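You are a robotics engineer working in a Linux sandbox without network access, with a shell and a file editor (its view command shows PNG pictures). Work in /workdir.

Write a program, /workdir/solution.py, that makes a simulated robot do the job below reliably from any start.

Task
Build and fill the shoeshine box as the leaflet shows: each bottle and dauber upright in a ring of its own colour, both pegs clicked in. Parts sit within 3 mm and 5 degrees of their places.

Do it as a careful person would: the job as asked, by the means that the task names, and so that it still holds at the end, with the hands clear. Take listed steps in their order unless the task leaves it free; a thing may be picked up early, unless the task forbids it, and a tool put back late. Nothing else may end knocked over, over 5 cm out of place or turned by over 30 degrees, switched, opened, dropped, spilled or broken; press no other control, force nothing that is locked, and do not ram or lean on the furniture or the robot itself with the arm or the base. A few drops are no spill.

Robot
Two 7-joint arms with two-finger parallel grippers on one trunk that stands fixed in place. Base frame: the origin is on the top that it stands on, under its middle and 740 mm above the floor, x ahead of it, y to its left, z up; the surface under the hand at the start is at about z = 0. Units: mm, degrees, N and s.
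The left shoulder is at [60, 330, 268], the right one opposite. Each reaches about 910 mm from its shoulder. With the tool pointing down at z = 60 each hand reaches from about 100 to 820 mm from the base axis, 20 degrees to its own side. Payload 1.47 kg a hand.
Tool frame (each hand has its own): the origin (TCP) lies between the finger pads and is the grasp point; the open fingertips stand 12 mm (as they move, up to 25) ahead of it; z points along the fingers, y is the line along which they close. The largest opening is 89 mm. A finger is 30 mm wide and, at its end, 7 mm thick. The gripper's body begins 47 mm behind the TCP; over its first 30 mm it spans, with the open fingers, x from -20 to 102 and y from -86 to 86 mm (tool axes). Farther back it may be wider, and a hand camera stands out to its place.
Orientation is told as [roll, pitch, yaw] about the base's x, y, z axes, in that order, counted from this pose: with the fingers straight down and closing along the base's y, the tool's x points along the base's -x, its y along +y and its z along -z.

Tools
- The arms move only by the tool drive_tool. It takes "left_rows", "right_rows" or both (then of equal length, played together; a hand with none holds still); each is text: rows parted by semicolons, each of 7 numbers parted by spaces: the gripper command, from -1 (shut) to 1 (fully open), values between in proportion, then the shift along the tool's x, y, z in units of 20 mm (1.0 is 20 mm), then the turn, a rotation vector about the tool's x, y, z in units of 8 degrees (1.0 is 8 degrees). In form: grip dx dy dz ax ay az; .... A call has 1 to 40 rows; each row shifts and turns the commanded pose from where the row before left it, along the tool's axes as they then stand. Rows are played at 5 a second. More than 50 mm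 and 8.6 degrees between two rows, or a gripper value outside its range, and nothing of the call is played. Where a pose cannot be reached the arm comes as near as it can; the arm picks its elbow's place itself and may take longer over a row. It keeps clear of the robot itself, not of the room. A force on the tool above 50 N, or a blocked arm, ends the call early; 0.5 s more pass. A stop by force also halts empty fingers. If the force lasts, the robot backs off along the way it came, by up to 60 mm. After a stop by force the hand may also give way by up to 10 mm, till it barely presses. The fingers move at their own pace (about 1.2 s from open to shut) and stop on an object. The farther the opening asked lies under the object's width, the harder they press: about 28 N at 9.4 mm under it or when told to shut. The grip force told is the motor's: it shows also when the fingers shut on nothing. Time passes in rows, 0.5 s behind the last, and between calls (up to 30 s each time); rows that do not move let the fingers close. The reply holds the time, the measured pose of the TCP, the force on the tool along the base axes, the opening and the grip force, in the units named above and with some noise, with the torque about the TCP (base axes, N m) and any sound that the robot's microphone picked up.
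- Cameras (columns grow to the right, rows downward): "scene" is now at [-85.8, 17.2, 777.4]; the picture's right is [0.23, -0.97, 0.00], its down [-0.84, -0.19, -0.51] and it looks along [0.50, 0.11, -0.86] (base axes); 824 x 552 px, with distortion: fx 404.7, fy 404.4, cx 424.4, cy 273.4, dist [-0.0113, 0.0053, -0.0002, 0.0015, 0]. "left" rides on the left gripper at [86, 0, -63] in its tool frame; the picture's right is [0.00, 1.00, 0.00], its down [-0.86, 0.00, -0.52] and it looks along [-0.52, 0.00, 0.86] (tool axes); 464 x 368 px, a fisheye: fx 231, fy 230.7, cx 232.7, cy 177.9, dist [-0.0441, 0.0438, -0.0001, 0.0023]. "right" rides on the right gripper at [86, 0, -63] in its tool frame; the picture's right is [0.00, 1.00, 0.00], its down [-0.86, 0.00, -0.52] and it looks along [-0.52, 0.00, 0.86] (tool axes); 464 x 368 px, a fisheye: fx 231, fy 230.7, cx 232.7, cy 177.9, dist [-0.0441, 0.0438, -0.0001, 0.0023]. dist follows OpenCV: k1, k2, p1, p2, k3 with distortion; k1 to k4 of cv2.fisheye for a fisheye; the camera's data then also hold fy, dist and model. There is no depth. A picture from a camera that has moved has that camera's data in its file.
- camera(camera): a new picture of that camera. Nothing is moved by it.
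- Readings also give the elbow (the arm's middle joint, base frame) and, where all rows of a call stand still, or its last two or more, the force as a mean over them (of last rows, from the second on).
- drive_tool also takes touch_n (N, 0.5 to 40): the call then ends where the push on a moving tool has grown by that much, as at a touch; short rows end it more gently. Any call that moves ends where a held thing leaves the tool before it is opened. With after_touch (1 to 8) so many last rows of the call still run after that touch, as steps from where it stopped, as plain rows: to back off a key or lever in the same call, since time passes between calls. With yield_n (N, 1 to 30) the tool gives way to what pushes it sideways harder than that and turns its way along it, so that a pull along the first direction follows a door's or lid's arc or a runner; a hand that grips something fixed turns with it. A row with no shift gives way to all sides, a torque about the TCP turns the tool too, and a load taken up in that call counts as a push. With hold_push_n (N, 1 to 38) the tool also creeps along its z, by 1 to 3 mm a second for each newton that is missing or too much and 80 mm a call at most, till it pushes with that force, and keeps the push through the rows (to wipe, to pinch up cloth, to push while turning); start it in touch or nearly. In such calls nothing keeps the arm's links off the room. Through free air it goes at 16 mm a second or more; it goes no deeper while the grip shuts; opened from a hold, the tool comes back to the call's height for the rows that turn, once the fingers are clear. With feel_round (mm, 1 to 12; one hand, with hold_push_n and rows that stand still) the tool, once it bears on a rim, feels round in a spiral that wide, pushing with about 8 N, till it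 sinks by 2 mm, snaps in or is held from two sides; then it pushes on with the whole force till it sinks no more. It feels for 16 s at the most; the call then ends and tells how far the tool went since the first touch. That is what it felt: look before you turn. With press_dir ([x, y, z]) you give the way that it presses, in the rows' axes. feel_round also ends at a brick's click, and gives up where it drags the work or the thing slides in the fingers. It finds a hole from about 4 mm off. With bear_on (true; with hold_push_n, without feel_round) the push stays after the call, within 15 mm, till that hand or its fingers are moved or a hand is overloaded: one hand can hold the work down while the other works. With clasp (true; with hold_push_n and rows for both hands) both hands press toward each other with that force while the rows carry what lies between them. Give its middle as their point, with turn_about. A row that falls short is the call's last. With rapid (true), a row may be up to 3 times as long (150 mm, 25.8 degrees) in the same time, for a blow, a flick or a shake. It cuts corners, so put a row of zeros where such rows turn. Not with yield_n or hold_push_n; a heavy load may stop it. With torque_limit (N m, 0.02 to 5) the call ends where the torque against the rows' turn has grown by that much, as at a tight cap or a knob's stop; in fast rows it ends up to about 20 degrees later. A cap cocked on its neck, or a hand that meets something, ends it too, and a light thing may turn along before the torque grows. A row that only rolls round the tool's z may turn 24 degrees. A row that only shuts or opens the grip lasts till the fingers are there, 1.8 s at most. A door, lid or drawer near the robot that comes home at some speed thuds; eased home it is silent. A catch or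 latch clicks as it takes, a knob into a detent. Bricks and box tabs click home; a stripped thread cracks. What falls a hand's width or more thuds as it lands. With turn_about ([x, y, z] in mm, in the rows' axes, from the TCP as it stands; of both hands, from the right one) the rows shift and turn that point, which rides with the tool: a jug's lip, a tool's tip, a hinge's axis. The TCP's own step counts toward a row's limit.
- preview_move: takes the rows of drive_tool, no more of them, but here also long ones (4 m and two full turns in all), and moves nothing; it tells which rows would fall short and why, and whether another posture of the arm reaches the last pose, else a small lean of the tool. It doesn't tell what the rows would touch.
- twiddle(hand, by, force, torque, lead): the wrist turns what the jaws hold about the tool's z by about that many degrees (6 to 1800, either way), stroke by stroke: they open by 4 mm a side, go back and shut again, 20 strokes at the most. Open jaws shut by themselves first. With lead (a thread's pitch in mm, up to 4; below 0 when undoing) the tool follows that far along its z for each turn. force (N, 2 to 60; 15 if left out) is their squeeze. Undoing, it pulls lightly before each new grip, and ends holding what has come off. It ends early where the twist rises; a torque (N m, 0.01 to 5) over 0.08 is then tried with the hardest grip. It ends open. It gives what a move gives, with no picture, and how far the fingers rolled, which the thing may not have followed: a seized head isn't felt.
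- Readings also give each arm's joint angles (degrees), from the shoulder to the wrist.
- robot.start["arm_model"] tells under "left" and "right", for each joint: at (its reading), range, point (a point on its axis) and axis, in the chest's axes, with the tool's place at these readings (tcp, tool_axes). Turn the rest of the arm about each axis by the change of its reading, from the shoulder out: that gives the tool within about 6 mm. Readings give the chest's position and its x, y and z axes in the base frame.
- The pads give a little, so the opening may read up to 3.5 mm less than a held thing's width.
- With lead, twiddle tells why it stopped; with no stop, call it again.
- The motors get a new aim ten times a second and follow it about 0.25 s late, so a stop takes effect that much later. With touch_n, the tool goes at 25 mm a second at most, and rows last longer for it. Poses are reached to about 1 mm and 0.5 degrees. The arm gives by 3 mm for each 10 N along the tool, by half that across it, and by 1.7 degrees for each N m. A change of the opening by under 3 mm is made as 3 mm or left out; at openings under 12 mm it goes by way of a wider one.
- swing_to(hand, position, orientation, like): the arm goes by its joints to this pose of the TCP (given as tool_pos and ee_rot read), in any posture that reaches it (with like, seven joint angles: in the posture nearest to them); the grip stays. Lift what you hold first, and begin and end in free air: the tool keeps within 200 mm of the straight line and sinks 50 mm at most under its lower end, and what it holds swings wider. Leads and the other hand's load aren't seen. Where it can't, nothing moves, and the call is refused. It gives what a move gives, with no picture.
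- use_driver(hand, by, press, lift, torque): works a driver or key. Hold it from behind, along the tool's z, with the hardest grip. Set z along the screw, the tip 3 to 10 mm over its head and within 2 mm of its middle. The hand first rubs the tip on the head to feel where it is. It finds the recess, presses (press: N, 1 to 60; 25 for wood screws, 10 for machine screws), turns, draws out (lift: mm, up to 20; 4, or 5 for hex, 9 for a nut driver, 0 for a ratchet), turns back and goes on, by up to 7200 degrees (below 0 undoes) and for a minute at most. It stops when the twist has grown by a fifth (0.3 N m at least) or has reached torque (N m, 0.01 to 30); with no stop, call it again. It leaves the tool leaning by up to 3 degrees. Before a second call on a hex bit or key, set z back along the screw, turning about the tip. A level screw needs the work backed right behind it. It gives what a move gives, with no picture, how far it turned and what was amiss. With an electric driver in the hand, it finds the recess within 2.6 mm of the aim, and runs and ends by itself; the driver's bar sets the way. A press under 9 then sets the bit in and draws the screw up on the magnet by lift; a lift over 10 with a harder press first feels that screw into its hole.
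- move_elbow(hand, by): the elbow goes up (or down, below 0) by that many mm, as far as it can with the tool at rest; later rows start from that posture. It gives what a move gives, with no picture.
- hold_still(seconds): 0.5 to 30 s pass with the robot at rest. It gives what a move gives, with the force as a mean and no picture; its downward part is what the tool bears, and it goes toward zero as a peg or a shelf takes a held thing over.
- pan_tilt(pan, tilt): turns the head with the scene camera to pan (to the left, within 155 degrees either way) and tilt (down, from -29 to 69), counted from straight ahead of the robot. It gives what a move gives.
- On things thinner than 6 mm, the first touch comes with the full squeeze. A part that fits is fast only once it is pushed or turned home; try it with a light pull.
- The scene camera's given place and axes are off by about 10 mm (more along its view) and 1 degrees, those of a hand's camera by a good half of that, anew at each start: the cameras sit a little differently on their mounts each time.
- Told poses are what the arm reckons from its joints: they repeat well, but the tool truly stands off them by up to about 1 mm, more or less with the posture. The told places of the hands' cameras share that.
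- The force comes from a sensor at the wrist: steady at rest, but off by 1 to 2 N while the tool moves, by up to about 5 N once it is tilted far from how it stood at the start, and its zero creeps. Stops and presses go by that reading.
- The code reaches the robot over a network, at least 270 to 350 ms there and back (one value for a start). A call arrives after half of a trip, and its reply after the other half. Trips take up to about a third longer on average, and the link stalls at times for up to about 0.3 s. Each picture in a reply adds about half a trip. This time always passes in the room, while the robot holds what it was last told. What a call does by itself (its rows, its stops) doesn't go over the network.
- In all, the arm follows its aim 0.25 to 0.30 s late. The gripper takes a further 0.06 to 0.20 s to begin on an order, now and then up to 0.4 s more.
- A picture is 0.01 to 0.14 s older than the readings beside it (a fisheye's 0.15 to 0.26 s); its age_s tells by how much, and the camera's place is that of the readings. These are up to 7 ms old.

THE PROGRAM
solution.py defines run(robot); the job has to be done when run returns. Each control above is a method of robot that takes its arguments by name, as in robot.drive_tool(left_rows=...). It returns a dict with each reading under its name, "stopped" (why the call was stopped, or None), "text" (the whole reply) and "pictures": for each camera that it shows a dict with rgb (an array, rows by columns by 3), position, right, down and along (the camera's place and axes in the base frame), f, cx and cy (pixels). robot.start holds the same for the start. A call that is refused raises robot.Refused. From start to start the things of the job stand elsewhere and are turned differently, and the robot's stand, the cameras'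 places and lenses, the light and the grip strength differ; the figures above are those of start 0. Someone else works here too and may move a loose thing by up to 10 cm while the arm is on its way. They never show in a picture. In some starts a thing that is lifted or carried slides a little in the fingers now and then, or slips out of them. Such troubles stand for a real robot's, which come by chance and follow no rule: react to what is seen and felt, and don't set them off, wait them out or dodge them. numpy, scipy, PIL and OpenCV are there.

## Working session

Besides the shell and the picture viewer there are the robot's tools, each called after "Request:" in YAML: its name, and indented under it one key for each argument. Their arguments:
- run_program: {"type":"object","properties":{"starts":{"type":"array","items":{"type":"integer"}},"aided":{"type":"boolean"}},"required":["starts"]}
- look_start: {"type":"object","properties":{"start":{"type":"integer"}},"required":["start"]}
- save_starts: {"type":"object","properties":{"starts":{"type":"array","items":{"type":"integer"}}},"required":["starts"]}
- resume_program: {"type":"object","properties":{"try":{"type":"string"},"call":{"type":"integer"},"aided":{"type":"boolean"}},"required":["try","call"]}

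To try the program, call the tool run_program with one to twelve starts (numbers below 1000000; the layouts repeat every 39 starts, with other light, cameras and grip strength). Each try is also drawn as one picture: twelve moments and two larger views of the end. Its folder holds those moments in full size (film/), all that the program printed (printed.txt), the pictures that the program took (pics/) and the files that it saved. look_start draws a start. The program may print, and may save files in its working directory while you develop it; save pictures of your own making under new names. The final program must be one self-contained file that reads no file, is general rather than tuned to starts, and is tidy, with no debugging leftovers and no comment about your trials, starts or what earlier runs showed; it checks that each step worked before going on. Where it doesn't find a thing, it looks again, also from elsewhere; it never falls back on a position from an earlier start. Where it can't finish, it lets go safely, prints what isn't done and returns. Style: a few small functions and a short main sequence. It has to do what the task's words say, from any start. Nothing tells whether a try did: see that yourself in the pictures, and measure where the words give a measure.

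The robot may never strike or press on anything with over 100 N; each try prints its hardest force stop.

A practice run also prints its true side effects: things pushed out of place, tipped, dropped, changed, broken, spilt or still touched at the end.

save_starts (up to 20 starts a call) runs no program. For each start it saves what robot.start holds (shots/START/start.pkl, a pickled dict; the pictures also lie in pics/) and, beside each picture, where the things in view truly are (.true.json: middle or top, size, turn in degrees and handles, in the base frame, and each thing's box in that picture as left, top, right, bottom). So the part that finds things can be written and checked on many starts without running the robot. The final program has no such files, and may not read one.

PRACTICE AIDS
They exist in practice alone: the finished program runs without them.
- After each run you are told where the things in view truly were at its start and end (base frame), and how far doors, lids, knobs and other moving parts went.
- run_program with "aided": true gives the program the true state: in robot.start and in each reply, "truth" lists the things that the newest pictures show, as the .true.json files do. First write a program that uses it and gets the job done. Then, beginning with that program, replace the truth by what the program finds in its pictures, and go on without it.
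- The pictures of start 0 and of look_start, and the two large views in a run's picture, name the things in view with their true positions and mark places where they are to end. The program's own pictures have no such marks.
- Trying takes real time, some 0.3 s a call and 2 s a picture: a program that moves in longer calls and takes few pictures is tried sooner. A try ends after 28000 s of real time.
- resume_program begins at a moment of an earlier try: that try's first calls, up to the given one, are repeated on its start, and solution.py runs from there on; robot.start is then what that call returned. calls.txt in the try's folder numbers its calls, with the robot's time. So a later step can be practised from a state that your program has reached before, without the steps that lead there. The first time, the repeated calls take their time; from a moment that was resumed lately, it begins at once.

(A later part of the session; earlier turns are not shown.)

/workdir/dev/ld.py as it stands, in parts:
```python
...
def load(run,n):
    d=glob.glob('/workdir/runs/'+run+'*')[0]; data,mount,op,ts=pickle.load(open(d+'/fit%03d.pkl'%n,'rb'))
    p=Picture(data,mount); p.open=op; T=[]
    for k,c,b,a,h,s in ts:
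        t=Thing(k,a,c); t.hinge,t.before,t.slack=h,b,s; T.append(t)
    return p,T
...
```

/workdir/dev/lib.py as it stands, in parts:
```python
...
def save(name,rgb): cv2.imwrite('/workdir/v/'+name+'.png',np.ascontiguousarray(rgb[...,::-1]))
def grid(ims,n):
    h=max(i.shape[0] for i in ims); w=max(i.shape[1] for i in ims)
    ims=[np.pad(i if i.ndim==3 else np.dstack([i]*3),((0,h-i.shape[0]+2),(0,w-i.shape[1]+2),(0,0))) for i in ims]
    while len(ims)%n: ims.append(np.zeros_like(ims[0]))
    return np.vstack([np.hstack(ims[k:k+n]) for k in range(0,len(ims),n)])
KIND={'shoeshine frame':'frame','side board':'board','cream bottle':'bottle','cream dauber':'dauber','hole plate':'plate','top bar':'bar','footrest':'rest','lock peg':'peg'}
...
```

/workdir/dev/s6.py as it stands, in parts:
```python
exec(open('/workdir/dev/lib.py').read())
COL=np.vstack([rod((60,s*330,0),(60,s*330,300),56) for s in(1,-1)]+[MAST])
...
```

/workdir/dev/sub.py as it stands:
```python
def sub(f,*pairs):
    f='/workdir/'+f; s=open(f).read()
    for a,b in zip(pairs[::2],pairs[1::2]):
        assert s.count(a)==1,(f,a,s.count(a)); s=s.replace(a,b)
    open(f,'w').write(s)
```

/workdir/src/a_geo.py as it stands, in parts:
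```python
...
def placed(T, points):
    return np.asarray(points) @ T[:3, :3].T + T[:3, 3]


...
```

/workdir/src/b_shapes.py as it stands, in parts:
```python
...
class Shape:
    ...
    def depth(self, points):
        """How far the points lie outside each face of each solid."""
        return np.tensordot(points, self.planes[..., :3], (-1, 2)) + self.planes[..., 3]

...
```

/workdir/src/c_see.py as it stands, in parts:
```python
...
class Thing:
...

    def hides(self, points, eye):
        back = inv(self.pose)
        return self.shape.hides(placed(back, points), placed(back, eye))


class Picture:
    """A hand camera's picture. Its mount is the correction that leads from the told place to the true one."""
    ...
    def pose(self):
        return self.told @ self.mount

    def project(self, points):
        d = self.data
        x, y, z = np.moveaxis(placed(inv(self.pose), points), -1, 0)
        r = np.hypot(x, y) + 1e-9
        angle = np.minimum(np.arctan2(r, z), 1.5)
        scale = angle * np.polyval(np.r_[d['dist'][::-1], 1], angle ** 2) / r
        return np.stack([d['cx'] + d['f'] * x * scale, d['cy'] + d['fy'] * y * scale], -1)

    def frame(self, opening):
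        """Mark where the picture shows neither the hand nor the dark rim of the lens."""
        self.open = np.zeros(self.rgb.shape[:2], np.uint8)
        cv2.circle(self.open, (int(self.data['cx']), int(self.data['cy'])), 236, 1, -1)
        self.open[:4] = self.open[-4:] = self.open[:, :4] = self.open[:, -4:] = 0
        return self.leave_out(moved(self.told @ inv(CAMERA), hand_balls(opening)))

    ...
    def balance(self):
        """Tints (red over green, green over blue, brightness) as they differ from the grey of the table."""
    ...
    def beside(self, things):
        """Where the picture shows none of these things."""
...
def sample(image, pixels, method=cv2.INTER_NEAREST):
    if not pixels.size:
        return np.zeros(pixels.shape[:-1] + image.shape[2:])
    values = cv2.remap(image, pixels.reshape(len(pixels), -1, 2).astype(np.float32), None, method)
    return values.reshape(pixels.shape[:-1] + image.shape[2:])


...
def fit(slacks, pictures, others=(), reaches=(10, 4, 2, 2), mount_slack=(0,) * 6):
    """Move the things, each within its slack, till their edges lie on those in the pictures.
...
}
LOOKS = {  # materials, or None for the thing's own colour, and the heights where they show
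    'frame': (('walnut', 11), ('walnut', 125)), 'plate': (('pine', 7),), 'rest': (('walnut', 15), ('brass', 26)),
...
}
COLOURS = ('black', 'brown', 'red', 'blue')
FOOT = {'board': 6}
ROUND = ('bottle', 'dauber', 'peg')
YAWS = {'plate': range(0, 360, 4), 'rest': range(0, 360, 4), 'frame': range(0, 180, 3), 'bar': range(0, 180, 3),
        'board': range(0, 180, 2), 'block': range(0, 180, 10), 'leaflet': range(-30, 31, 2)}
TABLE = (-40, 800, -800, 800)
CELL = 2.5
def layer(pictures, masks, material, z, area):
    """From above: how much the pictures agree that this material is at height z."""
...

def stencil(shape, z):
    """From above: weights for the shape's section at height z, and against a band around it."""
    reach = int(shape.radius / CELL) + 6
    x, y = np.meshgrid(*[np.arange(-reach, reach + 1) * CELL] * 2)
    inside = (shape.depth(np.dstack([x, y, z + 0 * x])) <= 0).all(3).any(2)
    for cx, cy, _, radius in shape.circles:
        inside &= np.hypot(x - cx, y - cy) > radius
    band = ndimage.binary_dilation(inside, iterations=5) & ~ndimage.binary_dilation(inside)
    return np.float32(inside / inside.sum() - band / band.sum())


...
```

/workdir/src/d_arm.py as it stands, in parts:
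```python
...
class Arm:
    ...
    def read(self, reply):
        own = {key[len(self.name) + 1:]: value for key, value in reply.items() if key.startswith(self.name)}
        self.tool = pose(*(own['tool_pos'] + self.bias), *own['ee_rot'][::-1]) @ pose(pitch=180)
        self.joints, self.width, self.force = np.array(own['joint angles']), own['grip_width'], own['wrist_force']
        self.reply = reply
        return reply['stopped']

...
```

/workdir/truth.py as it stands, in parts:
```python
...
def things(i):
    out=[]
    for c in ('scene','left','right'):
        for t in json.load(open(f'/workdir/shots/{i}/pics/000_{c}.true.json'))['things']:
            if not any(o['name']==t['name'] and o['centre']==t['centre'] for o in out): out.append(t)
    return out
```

```bash
cd /workdir && cat > dev/f1.py <<'E'
exec(open('/workdir/dev/lib.py').read())
for r in ('026_start3','026_start19'):
    D=pickle.load(open(f'/workdir/runs/{r}/fallen.pkl','rb'))
    print(r,len(D)); seen=[]
    for name,data,mount,truth in D:
        for t in truth:
            if not any(norm(np.subtract(o['centre'],t['centre']))<2 for o in seen): seen.append(t)
    for t in seen: print({k:v for k,v in t.items() if k not in('box','boxes','size')})
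E
python3 dev/f1.py | cut -c1-220; ls runs/026_start3 runs/025_start12 | grep -v '^fit' | head -80; cat dev/s6.py
```

```text
026_start3 12
{'name': 'shoeshine frame', 'centre': [285.0, -131.0, 75.0], 'yaw': -172.0, 'tilt': 0, 'foot_top_z': [0.0, 150.0]}
{'name': 'side board', 'centre': [240.0, -440.0, 31.0], 'yaw': -90.0, 'tilt': 0, 'foot_top_z': [6.0, 56.0]}
{'name': 'side board', 'centre': [291.0, -439.0, 31.0], 'yaw': -90.0, 'tilt': 0, 'foot_top_z': [6.0, 56.0]}
{'name': 'cream bottle', 'centre': [353.0, 136.0, 18.0], 'yaw': -41.0, 'tilt': 90, 'foot_top_z': [-7.0, 42.0]}
{'name': 'cream dauber', 'centre': [503.0, -65.0, 43.0], 'yaw': 151.0, 'tilt': 0, 'foot_top_z': [0.0, 86.0]}
{'name': 'cream bottle', 'centre': [410.0, -307.0, 44.0], 'yaw': 15.0, 'tilt': 0, 'foot_top_z': [0.0, 87.0]}
{'name': 'cream dauber', 'centre': [382.0, 54.0, 12.0], 'yaw': 153.0, 'tilt': 90, 'foot_top_z': [-4.0, 28.0]}
{'name': 'cream bottle', 'centre': [333.0, 303.0, 44.0], 'yaw': -13.0, 'tilt': 0, 'foot_top_z': [0.0, 87.0]}
{'name': 'cream dauber', 'centre': [290.0, -41.0, 19.0], 'yaw': 150.0, 'tilt': 80, 'foot_top_z': [-2.0, 40.0]}
{'name': 'cream bottle', 'centre': [101.0, 121.0, 44.0], 'yaw': 20.0, 'tilt': 0, 'foot_top_z': [0.0, 87.0]}
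{'name': 'cream dauber', 'centre': [66.0, -48.0, 43.0], 'yaw': -10.0, 'tilt': 0, 'foot_top_z': [0.0, 86.0]}
{'name': 'hole plate', 'centre': [469.0, 313.0, 16.0], 'yaw': 105.0, 'tilt': 0, 'foot_top_z': [0.0, 32.0]}
{'name': 'top bar', 'centre': [461.0, -703.0, 19.0], 'yaw': -7.0, 'tilt': 0, 'foot_top_z': [0.0, 38.0]}
{'name': 'footrest', 'centre': [544.0, -454.0, 14.0], 'yaw': 171.0, 'tilt': 0, 'foot_top_z': [0.0, 27.0]}
{'name': 'lock peg', 'centre': [258.0, -260.0, 21.0], 'yaw': -60.0, 'tilt': 0, 'foot_top_z': [0.0, 41.0]}
{'name': 'lock peg', 'centre': [599.0, -601.0, 21.0], 'yaw': -160.0, 'tilt': 0, 'foot_top_z': [0.0, 41.0]}
026_start19 12
{'name': 'shoeshine frame', 'centre': [353.0, -261.0, 75.0], 'yaw': -13.0, 'tilt': 0, 'foot_top_z': [0.0, 150.0]}
{'name': 'side board', 'centre': [240.0, -539.0, 31.0], 'yaw': -90.0, 'tilt': 0, 'foot_top_z': [6.0, 56.0]}
{'name': 'side board', 'centre': [290.0, -540.0, 31.0], 'yaw': -90.0, 'tilt': 0, 'foot_top_z': [6.0, 56.0]}
{'name': 'cream bottle', 'centre': [200.0, 294.0, 44.0], 'yaw': 32.0, 'tilt': 0, 'foot_top_z': [0.0, 87.0]}
{'name': 'cream dauber', 'centre': [234.0, -59.0, 43.0], 'yaw': -159.0, 'tilt': 0, 'foot_top_z': [0.0, 86.0]}
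{'name': 'cream bottle', 'centre': [206.0, 214.0, 44.0], 'yaw': -151.0, 'tilt': 0, 'foot_top_z': [0.0, 87.0]}
{'name': 'cream dauber', 'centre': [-1.0, -79.0, 12.0], 'yaw': -73.0, 'tilt': 90, 'foot_top_z': [-2.0, 26.0]}
{'name': 'cream bottle', 'centre': [167.0, 106.0, 44.0], 'yaw': -179.0, 'tilt': 0, 'foot_top_z': [0.0, 87.0]}
{'name': 'cream dauber', 'centre': [20.0, -113.0, 12.0], 'yaw': 75.0, 'tilt': 90, 'foot_top_z': [-4.0, 28.0]}
{'name': 'cream bottle', 'centre': [285.0, 123.0, 18.0], 'yaw': 154.0, 'tilt': 90, 'foot_top_z': [-7.0, 43.0]}
{'name': 'cream dauber', 'centre': [436.0, 254.0, 43.0], 'yaw': -62.0, 'tilt': 0, 'foot_top_z': [0.0, 86.0]}
{'name': 'hole plate', 'centre': [410.0, 25.0, 16.0], 'yaw': -26.0, 'tilt': 0, 'foot_top_z': [0.0, 32.0]}
{'name': 'top bar', 'centre': [355.0, -602.0, 19.0], 'yaw': -91.0, 'tilt': 0, 'foot_top_z': [0.0, 38.0]}
{'name': 'footrest', 'centre': [445.0, -530.0, 14.0], 'yaw': -79.0, 'tilt': 0, 'foot_top_z': [0.0, 27.0]}
{'name': 'lock peg', 'centre': [572.0, -633.0, 21.0], 'yaw': -127.0, 'tilt': 0, 'foot_top_z': [0.0, 41.0]}
{'name': 'lock peg', 'centre': [623.0, -518.0, 21.0], 'yaw': -17.0, 'tilt': 0, 'foot_top_z': [0.0, 41.0]}
runs/025_start12:
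calls.txt
film
film.png
log.txt
pics
printed.txt
solution.py
state035.pkl
state071.pkl
state107.pkl
state143.pkl
state179.pkl
state215.pkl
state251.pkl
state287.pkl
state323.pkl
state359.pkl
state395.pkl
state405.pkl
state419.pkl
state429.pkl
state441.pkl
state477.pkl
state513.pkl
state549.pkl
state585.pkl
state621.pkl
state657.pkl
state693.pkl
state729.pkl
state765.pkl
state775.pkl
state787.pkl
state797.pkl
state815.pkl
state825.pkl
state837.pkl
state846.pkl
state857.pkl
state872.pkl
state892.pkl
state902.pkl
state907.pkl
state913.pkl
state920.pkl
state927.pkl
state934.pkl
state941.pkl
state948.pkl
state955.pkl
state962.pkl
state972.pkl
state983.pkl

runs/026_start3:
calls.txt
fallen.pkl
film
film.png
log.txt
pics
printed.txt
solution.py
state035.pkl
state045.pkl
state057.pkl
state073.pkl
state090.pkl
state101.pkl
state117.pkl
state134.pkl
state150.pkl
state162.pkl
exec(open('/workdir/dev/lib.py').read())
COL=np.vstack([rod((60,s*330,0),(60,s*330,300),56) for s in(1,-1)]+[MAST])
ims=[]
def detect(f):
    i=num(f); m,log=pickle.load(open(f,'rb')); t0=time.time()
    mounts={h:np.eye(4) for h in('left','right')}
    P=[Picture(p,mounts[c]) for c,p,r,t in log if c!='scene']
    def prep():
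        for p in P: p.leave_out(np.vstack([COL,moved(p.told@inv(CAMERA),hand_balls(89))])); p.balance()
    prep(); known=[]; S={}
    for k in('frame','plate','rest'):
        t=Thing(k,None); S[t]=[spot(t,P,known)]; known.append(t)
    for h in mounts:
        q=fit({t:(10,10,0,0,0,5) for t in known},[p for p in P if p.mount is mounts[h]],reaches=(14,6,4,3,2),mount_slack=(5,5,6,1,1,1))
    for t,v in zip(known,q): S[t].append(v)
    prep()
    for k,c in [('leaflet',None),('bar',None),('board',None),('board',None),('block',None)]+list(product(('bottle','dauber'),COLOURS))+[('peg',None)]*2:
        t=Thing(k,None,c); S[t]=[spot(t,P,known,(400,900,-800,800) if k=='leaflet' else TABLE)]
        S[t]+=fit({t:(10,10,10,2,2,5) if k=='leaflet' else (10,10,0,0,0,0 if k in ROUND else 5)},P,known,reaches=(14,6,3) if k=='leaflet' else (5,3,2)); known.append(t)
    T=layout(i); s=''
    for t in known:
        c=[o for o in T if o.kind==t.kind and o.colour==t.colour]
        if c:
            e=min((between(o.pose,t.pose) for o in c),key=lambda e:norm(e[:2])); a=0 if t.kind in ROUND else abs(e[5]); a=min(a,180-a) if t.kind in('frame','bar','board') else a
            bad=norm(e[:2])>3.5 or a>1.5
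            if bad: s+=' BAD[%s %.0f %.0f %s]'%(t,norm(e[:2]),a,np.array(S[t]))
        elif t.kind=='leaflet': s+=' %s %s %.1f'%(t.kind[0],between(pose(yaw=yaw_of(t.pose)),t.pose).round(1),yaw_of(t.pose))
        ALL.setdefault(str(t),[]).append(S[t])
    print(i,'%.0fs'%(time.time()-t0),s,flush=True)
    ims.append(overlay(P[7],known,s=1,mask=False))
ALL={}
for f in SURVEYS[int(sys.argv[1]):int(sys.argv[2])]: detect(f)
for k,v in ALL.items(): print(k.ljust(14),np.min(v,0),np.median(v,0))
save('b',grid(ims,4))
```

```bash
cd /workdir && cat > dev/f2.py <<'E'
exec(open('/workdir/dev/lib.py').read())
ims=[]
for r,pts in (('026_start3',[(353,136,18),(382,54,12),(290,-41,19)]),('026_start19',[(10,-96,12),(285,123,18)])):
    D=pickle.load(open(f'/workdir/runs/{r}/fallen.pkl','rb'))
    P=[Picture(d,m).frame(89) for n,d,m,t in D]
    for X in pts:
        c=sorted([p for p in P if sample(p.open,p.project(np.array([X])))[0]],key=lambda p:norm(p.pose[:3,3]-X))
        print(X,len(c),[int(norm(p.pose[:3,3]-X)) for p in c])
        for p in c[:3]:
            u=p.project(np.array(X)); ims.append(cv2.resize(cv2.getRectSubPix(p.rgb,(80,80),tuple(u)),None,fx=3,fy=3,interpolation=cv2.INTER_CUBIC))
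save('a',grid(ims,6))
E
python3 dev/f2.py
```

```text
(353, 136, 18) 11 [450, 466, 469, 483, 502, 534, 548, 660, 729, 858, 943]
(382, 54, 12) 12 [450, 465, 475, 478, 494, 509, 562, 606, 717, 792, 805, 882]
(290, -41, 19) 9 [449, 452, 462, 470, 482, 507, 634, 779, 859]
(10, -96, 12) 11 [481, 509, 563, 623, 648, 654, 735, 750, 774, 910, 914]
(285, 123, 18) 9 [444, 461, 474, 494, 495, 553, 559, 681, 720]
```

View /workdir/v/a.png

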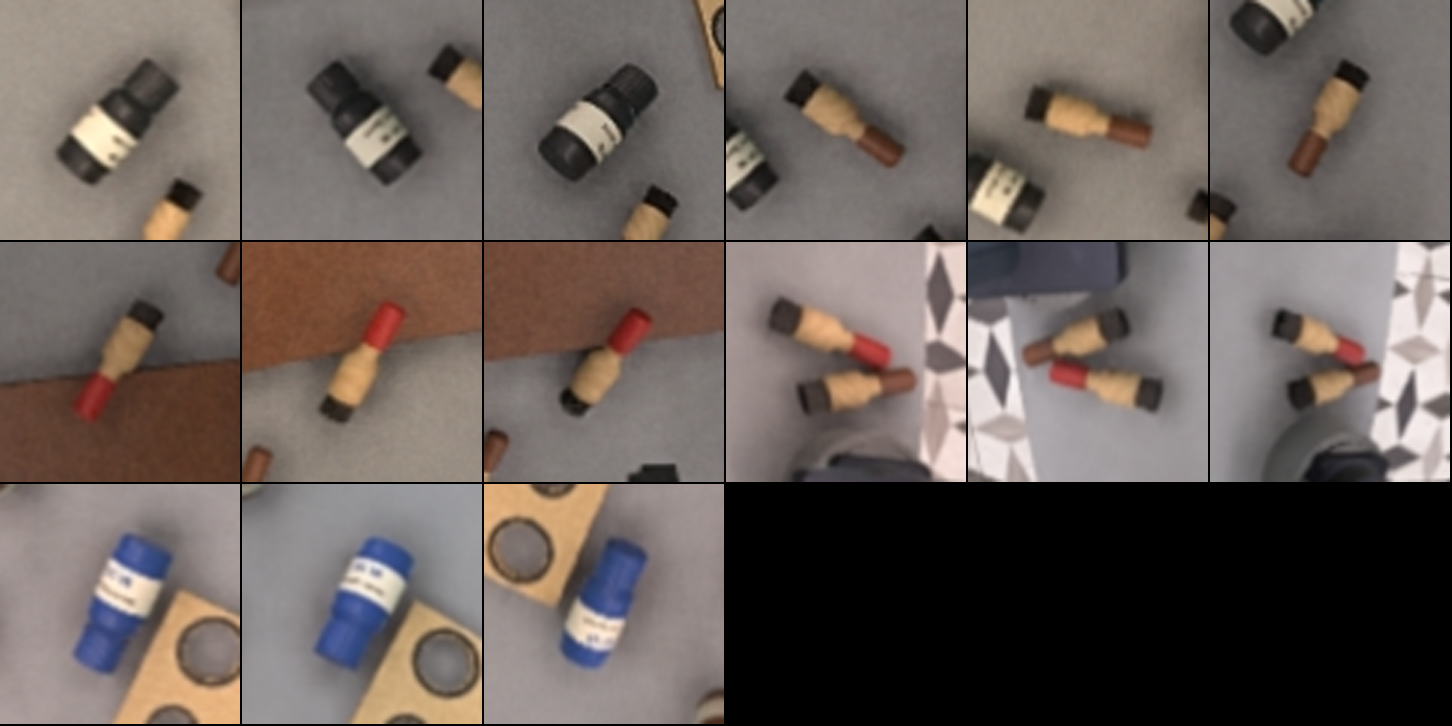

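```bash
cd /workdir && cp -r src dev/src_v2 && python3 - <<'E'
exec(open('/workdir/dev/sub.py').read())
s=open('/workdir/src/c_see.py').read()
a=s.index("LOOKS = {"); b=s.index("COLOURS =")
s=s[:a]+'''STANDING = {  # materials, or None for the thing's own colour, and the heights where they show
    'frame': (('walnut', 11), ('walnut', 125)), 'plate': (('pine', 7),), 'rest': (('walnut', 15), ('brass', 26)),
    'bar': (('oak', 23),), 'board': (('oak', 49),), 'block': (('pine', 31),), 'leaflet': (('paper', 8),),
    'bottle': ((None, 86), (None, 55)), 'dauber': ((None, 78), ('pine', 34)), 'peg': (('brass', 36),),
}
LYING = {  # the same for fallen things, and from where to where along the thing
    'bottle': ((None, 18, 42, 87), ('paper', 18, 17, 42), (None, 18, 0, 17)), 'peg': (('brass', 7),),
    'dauber': ((None, 12, 55, 86), ('pine', 12, 16, 55), ('black', 12, 0, 16)), 'board': (('oak', 7),),
}
FALLEN = {'bottle': pose(-44, 0, 17.8, pitch=90), 'dauber': pose(-43, 0, 11.8, pitch=90),
          'peg': pose(-20, 0, 3.8, pitch=80), 'board': pose(0, 25, 4, roll=90)}
'''+s[b:]
s=s.replace("FOOT = {'board': 6}\n","")
a=s.index("def stencil(")
s=s[:a]+'''def stencil(shape, rest, z, low=0, high=999):
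    """From above: weights for the resting shape's section at height z, and against a band around it."""
    reach = int(norm(placed(rest, shape.lines[:, :3])[:, :2], axis=1).max() / CELL) + 6
    x, y = np.meshgrid(*[np.arange(-reach, reach + 1) * CELL] * 2)
    own = placed(inv(rest), np.dstack([x, y, z + 0 * x]))
    inside = (shape.depth(own) <= 0).all(3).any(2) & (own[..., 2] > low) & (own[..., 2] < high)
    for cx, cy, _, radius in shape.circles:
        inside &= np.hypot(x - cx, y - cy) > radius
    band = ndimage.binary_dilation(inside, iterations=5) & ~ndimage.binary_dilation(inside)
    return np.float32(inside / inside.sum() - band / band.sum())


def spot(thing, pictures, known, area=TABLE, foot=0, fallen=False):
    """Put the thing where the pictures look most like it, apart from the known things. Gives the likeness."""
    rest, looks = (FALLEN[thing.kind], LYING[thing.kind]) if fallen else (pose(), STANDING[thing.kind])
    masks, best = [p.beside(known) for p in pictures], -1
    pairs = [(layer(pictures, masks, material or thing.colour, foot + where[0], area), stencil(thing.shape, rest, *where))
             for material, *where in looks]
    for yaw in YAWS.get(thing.kind, range(0, 360, 10) if fallen else [0]):
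        turn = cv2.getRotationMatrix2D((len(pairs[0][1]) // 2,) * 2, -yaw, 1)
        score = np.mean([cv2.filter2D(seen, -1, cv2.warpAffine(weights, turn, weights.shape), borderType=cv2.BORDER_CONSTANT)
                         for seen, weights in pairs], axis=0)
        _, top, _, (u, v) = cv2.minMaxLoc(score)
        if top > best:
            best, thing.pose = top, pose(area[0] + u * CELL, area[2] + v * CELL, foot, yaw) @ rest
    return best
'''
open('/workdir/src/c_see.py','w').write(s)
sub('src/c_see.py',"""    def hides(self, points, eye):
        back""","""    def middle(self):
        return placed(self.pose, [0, 0, self.shape.height / 2])

    def level(self):
        \"\"\"Count the thing's steps from its middle, along the axes of the table.\"\"\"
        self.hinge = inv(self.pose) @ pose(*self.middle())
        return self

    def hides(self, points, eye):
        back""")
E
cat > dev/f3.py <<'E'
exec(open('/workdir/dev/lib.py').read())
def load_fallen(r):
    D=pickle.load(open(f'/workdir/runs/{r}/fallen.pkl','rb'))
    P=[Picture(d,m).frame(89).balance() for n,d,m,t in D]
    b,a,l,arms=pickle.load(open(f'/workdir/runs/{r}/state035.pkl','rb'))
    seen=[]
    for name,data,mount,truth in D:
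        for t in truth:
            if not any(norm(np.subtract(o['centre'],t['centre']))<2 for o in seen): seen.append(t)
    return P,[Thing(k,T,c) for k,c,T,h in b+a+l],seen
if __name__=='__main__':
  for r in sys.argv[1:]:
    P,T,seen=load_fallen(r); lost=[]
    for t in T:
        if t.kind in('rack','leaflet','block'): continue
        t0=time.time(); old=t.pose
        q=fit({t.level():(3,3,0,0,0,2)},P,T,(4,3,2))[0]
        e=min(norm(o['centre']-t.middle()) for o in seen if KIND.get(o['name'])==t.kind)
        print(t,'q%.2f err%.0f %.1fs'%(q,e,time.time()-t0))
        if e>5: lost.append(t)
    K=[t for t in T if t not in lost]
    for t in lost:
        for fallen,foot in product((False,True) if t.kind in FALLEN else (False,),(0,20,46)):
            t0=time.time(); l=spot(t,P,K,foot=foot,fallen=fallen); t1=time.time(); S=t.pose; s=''
            for slack,re in ((8,8,0,0,0,8),(5,3,2)),((10,10,10,15,15,10),(8,5,3,2)):
                t.pose=S; q=fit({t.level():slack},P,K,re)[0]
                e=min(norm(o['centre']-t.middle()) for o in seen if KIND.get(o['name'])==t.kind)
                s+=' | q%.2f err%.1f z%.1f tilt%.0f'%(q,e,t.middle()[2],np.degrees(np.arccos(t.pose[2,2])))
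            print('  ',t,fallen,foot,'l%.2f'%l,s,'%.1f %.1f'%(t1-t0,time.time()-t1))
E
python3 dev/f3.py 026_start3 026_start19
```

```text
frame q0.69 err1 1.0s
plate q0.94 err0 0.5s
rest q0.93 err1 0.2s
bar q0.83 err3 0.2s
board q0.80 err1 0.1s
board q0.69 err1 0.2s
black bottle q0.15 err70 0.2s
brown bottle q0.93 err1 0.1s
red bottle q0.86 err1 0.1s
blue bottle q0.57 err1 0.1s
black dauber q0.97 err1 0.1s
brown dauber q0.14 err70 0.1s
red dauber q0.14 err69 0.1s
blue dauber q0.79 err1 0.1s
peg q0.52 err4 0.1s
peg q0.24 err1 0.1s
   black bottle False 0 l0.39  | q0.30 err429.4 z43.5 tilt0 | q0.41 err430.6 z48.1 tilt11 0.2 0.2
   black bottle False 20 l0.35  | q0.35 err249.6 z63.5 tilt0 | q0.37 err246.7 z57.1 tilt2 0.2 0.2
   black bottle False 46 l0.42  | q0.39 err258.5 z89.5 tilt0 | q0.39 err259.2 z84.7 tilt11 0.2 0.2
   black bottle True 0 l0.35  | q0.87 err1.1 z17.8 tilt90 | q0.87 err1.5 z17.1 tilt91 1.1 0.4
   black bottle True 20 l0.34  | q0.30 err20.0 z37.8 tilt90 | q0.87 err1.5 z17.2 tilt91 1.1 0.4
   black bottle True 46 l0.27  | q0.33 err436.7 z63.8 tilt90 | q0.40 err440.8 z61.0 tilt91 1.1 0.2
   brown dauber False 0 l0.22  | q0.24 err25.4 z43.0 tilt0 | q0.38 err20.9 z35.2 tilt5 0.2 0.3
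   brown dauber False 20 l0.18  | q0.00 err762.6 z63.0 tilt0 | q0.00 err763.3 z57.7 tilt1 0.2 0.2
   brown dauber False 46 l0.16  | q0.29 err70.8 z89.0 tilt0 | q0.25 err73.0 z91.5 tilt7 0.2 0.3
   brown dauber True 0 l0.44  | q0.78 err1.4 z11.8 tilt90 | q0.78 err1.5 z11.5 tilt90 1.1 0.4
   brown dauber True 20 l0.28  | q0.25 err19.5 z31.8 tilt90 | q0.46 err15.1 z15.5 tilt94 1.1 0.3
   brown dauber True 46 l0.15  | q0.04 err759.2 z57.8 tilt90 | q0.06 err758.5 z58.2 tilt91 1.1 0.2
   red dauber False 0 l0.22  | q0.24 err25.4 z43.0 tilt0 | q0.38 err20.7 z35.3 tilt5 0.2 0.3
   red dauber False 20 l0.16  | q0.21 err821.8 z63.0 tilt0 | q0.20 err833.9 z79.3 tilt4 0.2 0.2
   red dauber False 46 l0.16  | q0.28 err70.8 z89.0 tilt0 | q0.24 err72.5 z90.9 tilt8 0.2 0.3
   red dauber True 0 l0.31  | q0.68 err7.7 z11.8 tilt90 | q0.75 err1.1 z18.7 tilt80 1.1 0.3
   red dauber True 20 l0.28  | q0.25 err19.5 z31.8 tilt90 | q0.46 err15.1 z15.5 tilt94 1.1 0.3
   red dauber True 46 l0.14  | q0.00 err818.9 z57.8 tilt90 | q0.04 err809.5 z56.6 tilt94 1.1 0.2
frame q0.61 err1 0.9s
plate q0.98 err1 0.5s
rest q0.87 err2 0.2s
bar q0.93 err1 0.2s
board q0.92 err2 0.1s
board q0.89 err1 0.1s
black bottle q0.68 err1 0.1s
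brown bottle q0.64 err1 0.1s
red bottle q0.84 err1 0.1s
blue bottle q0.11 err65 0.2s
black dauber q0.89 err0 0.1s
brown dauber q0.18 err70 0.1s
red dauber q0.07 err92 0.1s
blue dauber q0.91 err1 0.1s
peg q0.20 err2 0.1s
peg q0.36 err2 0.1s
   blue bottle False 0 l0.15  | q0.27 err37.6 z43.5 tilt0 | q0.28 err27.9 z26.0 tilt11 0.2 0.3
   blue bottle False 20 l0.14  | q0.26 err64.6 z63.5 tilt0 | q0.28 err57.0 z52.4 tilt4 0.2 0.4
   blue bottle False 46 l0.15  | q0.27 err89.5 z89.5 tilt0 | q0.25 err86.1 z87.5 tilt6 0.2 0.4
   blue bottle True 0 l0.51  | q0.81 err1.0 z17.8 tilt90 | q0.82 err1.1 z17.4 tilt91 1.1 0.4
   blue bottle True 20 l0.51  | q0.41 err19.9 z37.8 tilt90 | q0.82 err1.1 z17.4 tilt91 1.1 0.4
   blue bottle True 46 l0.15  | q0.41 err516.5 z63.8 tilt90 | q0.40 err515.9 z64.5 tilt90 1.2 0.2
   brown dauber False 0 l0.20  | q0.35 err31.4 z43.0 tilt0 | q0.35 err30.2 z42.0 tilt6 0.2 0.3
   brown dauber False 20 l0.16  | q0.09 err540.3 z63.0 tilt0 | q0.10 err526.1 z55.0 tilt13 0.2 0.2
   brown dauber False 46 l0.16  | q0.06 err539.1 z89.0 tilt0 | q0.04 err554.5 z92.6 tilt4 0.2 0.2
   brown dauber True 0 l0.38  | q0.78 err0.9 z11.8 tilt90 | q0.78 err1.0 z11.5 tilt91 1.2 0.3
   brown dauber True 20 l0.29  | q0.42 err23.6 z31.8 tilt90 | q0.76 err2.3 z13.7 tilt92 1.1 0.3
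   brown dauber True 46 l0.15  | q0.00 err560.0 z57.8 tilt90 | q0.00 err559.9 z57.1 tilt89 1.2 0.2
   red dauber False 0 l0.20  | q0.27 err31.7 z43.0 tilt0 | q0.41 err35.9 z46.7 tilt7 0.2 0.3
   red dauber False 20 l0.16  | q0.08 err617.5 z63.0 tilt0 | q0.16 err620.8 z63.4 tilt11 0.2 0.2
   red dauber False 46 l0.16  | q0.16 err613.0 z89.0 tilt0 | q0.20 err616.5 z90.3 tilt13 0.2 0.2
   red dauber True 0 l0.36  | q0.56 err0.3 z11.8 tilt90 | q0.60 err1.6 z10.4 tilt91 1.1 0.3
   red dauber True 20 l0.30  | q0.34 err27.5 z31.8 tilt90 | q0.36 err39.7 z41.2 tilt89 1.1 0.3
   red dauber True 46 l0.15  | q0.46 err438.7 z57.8 tilt90 | q0.52 err435.7 z68.2 tilt83 1.2 0.2
```

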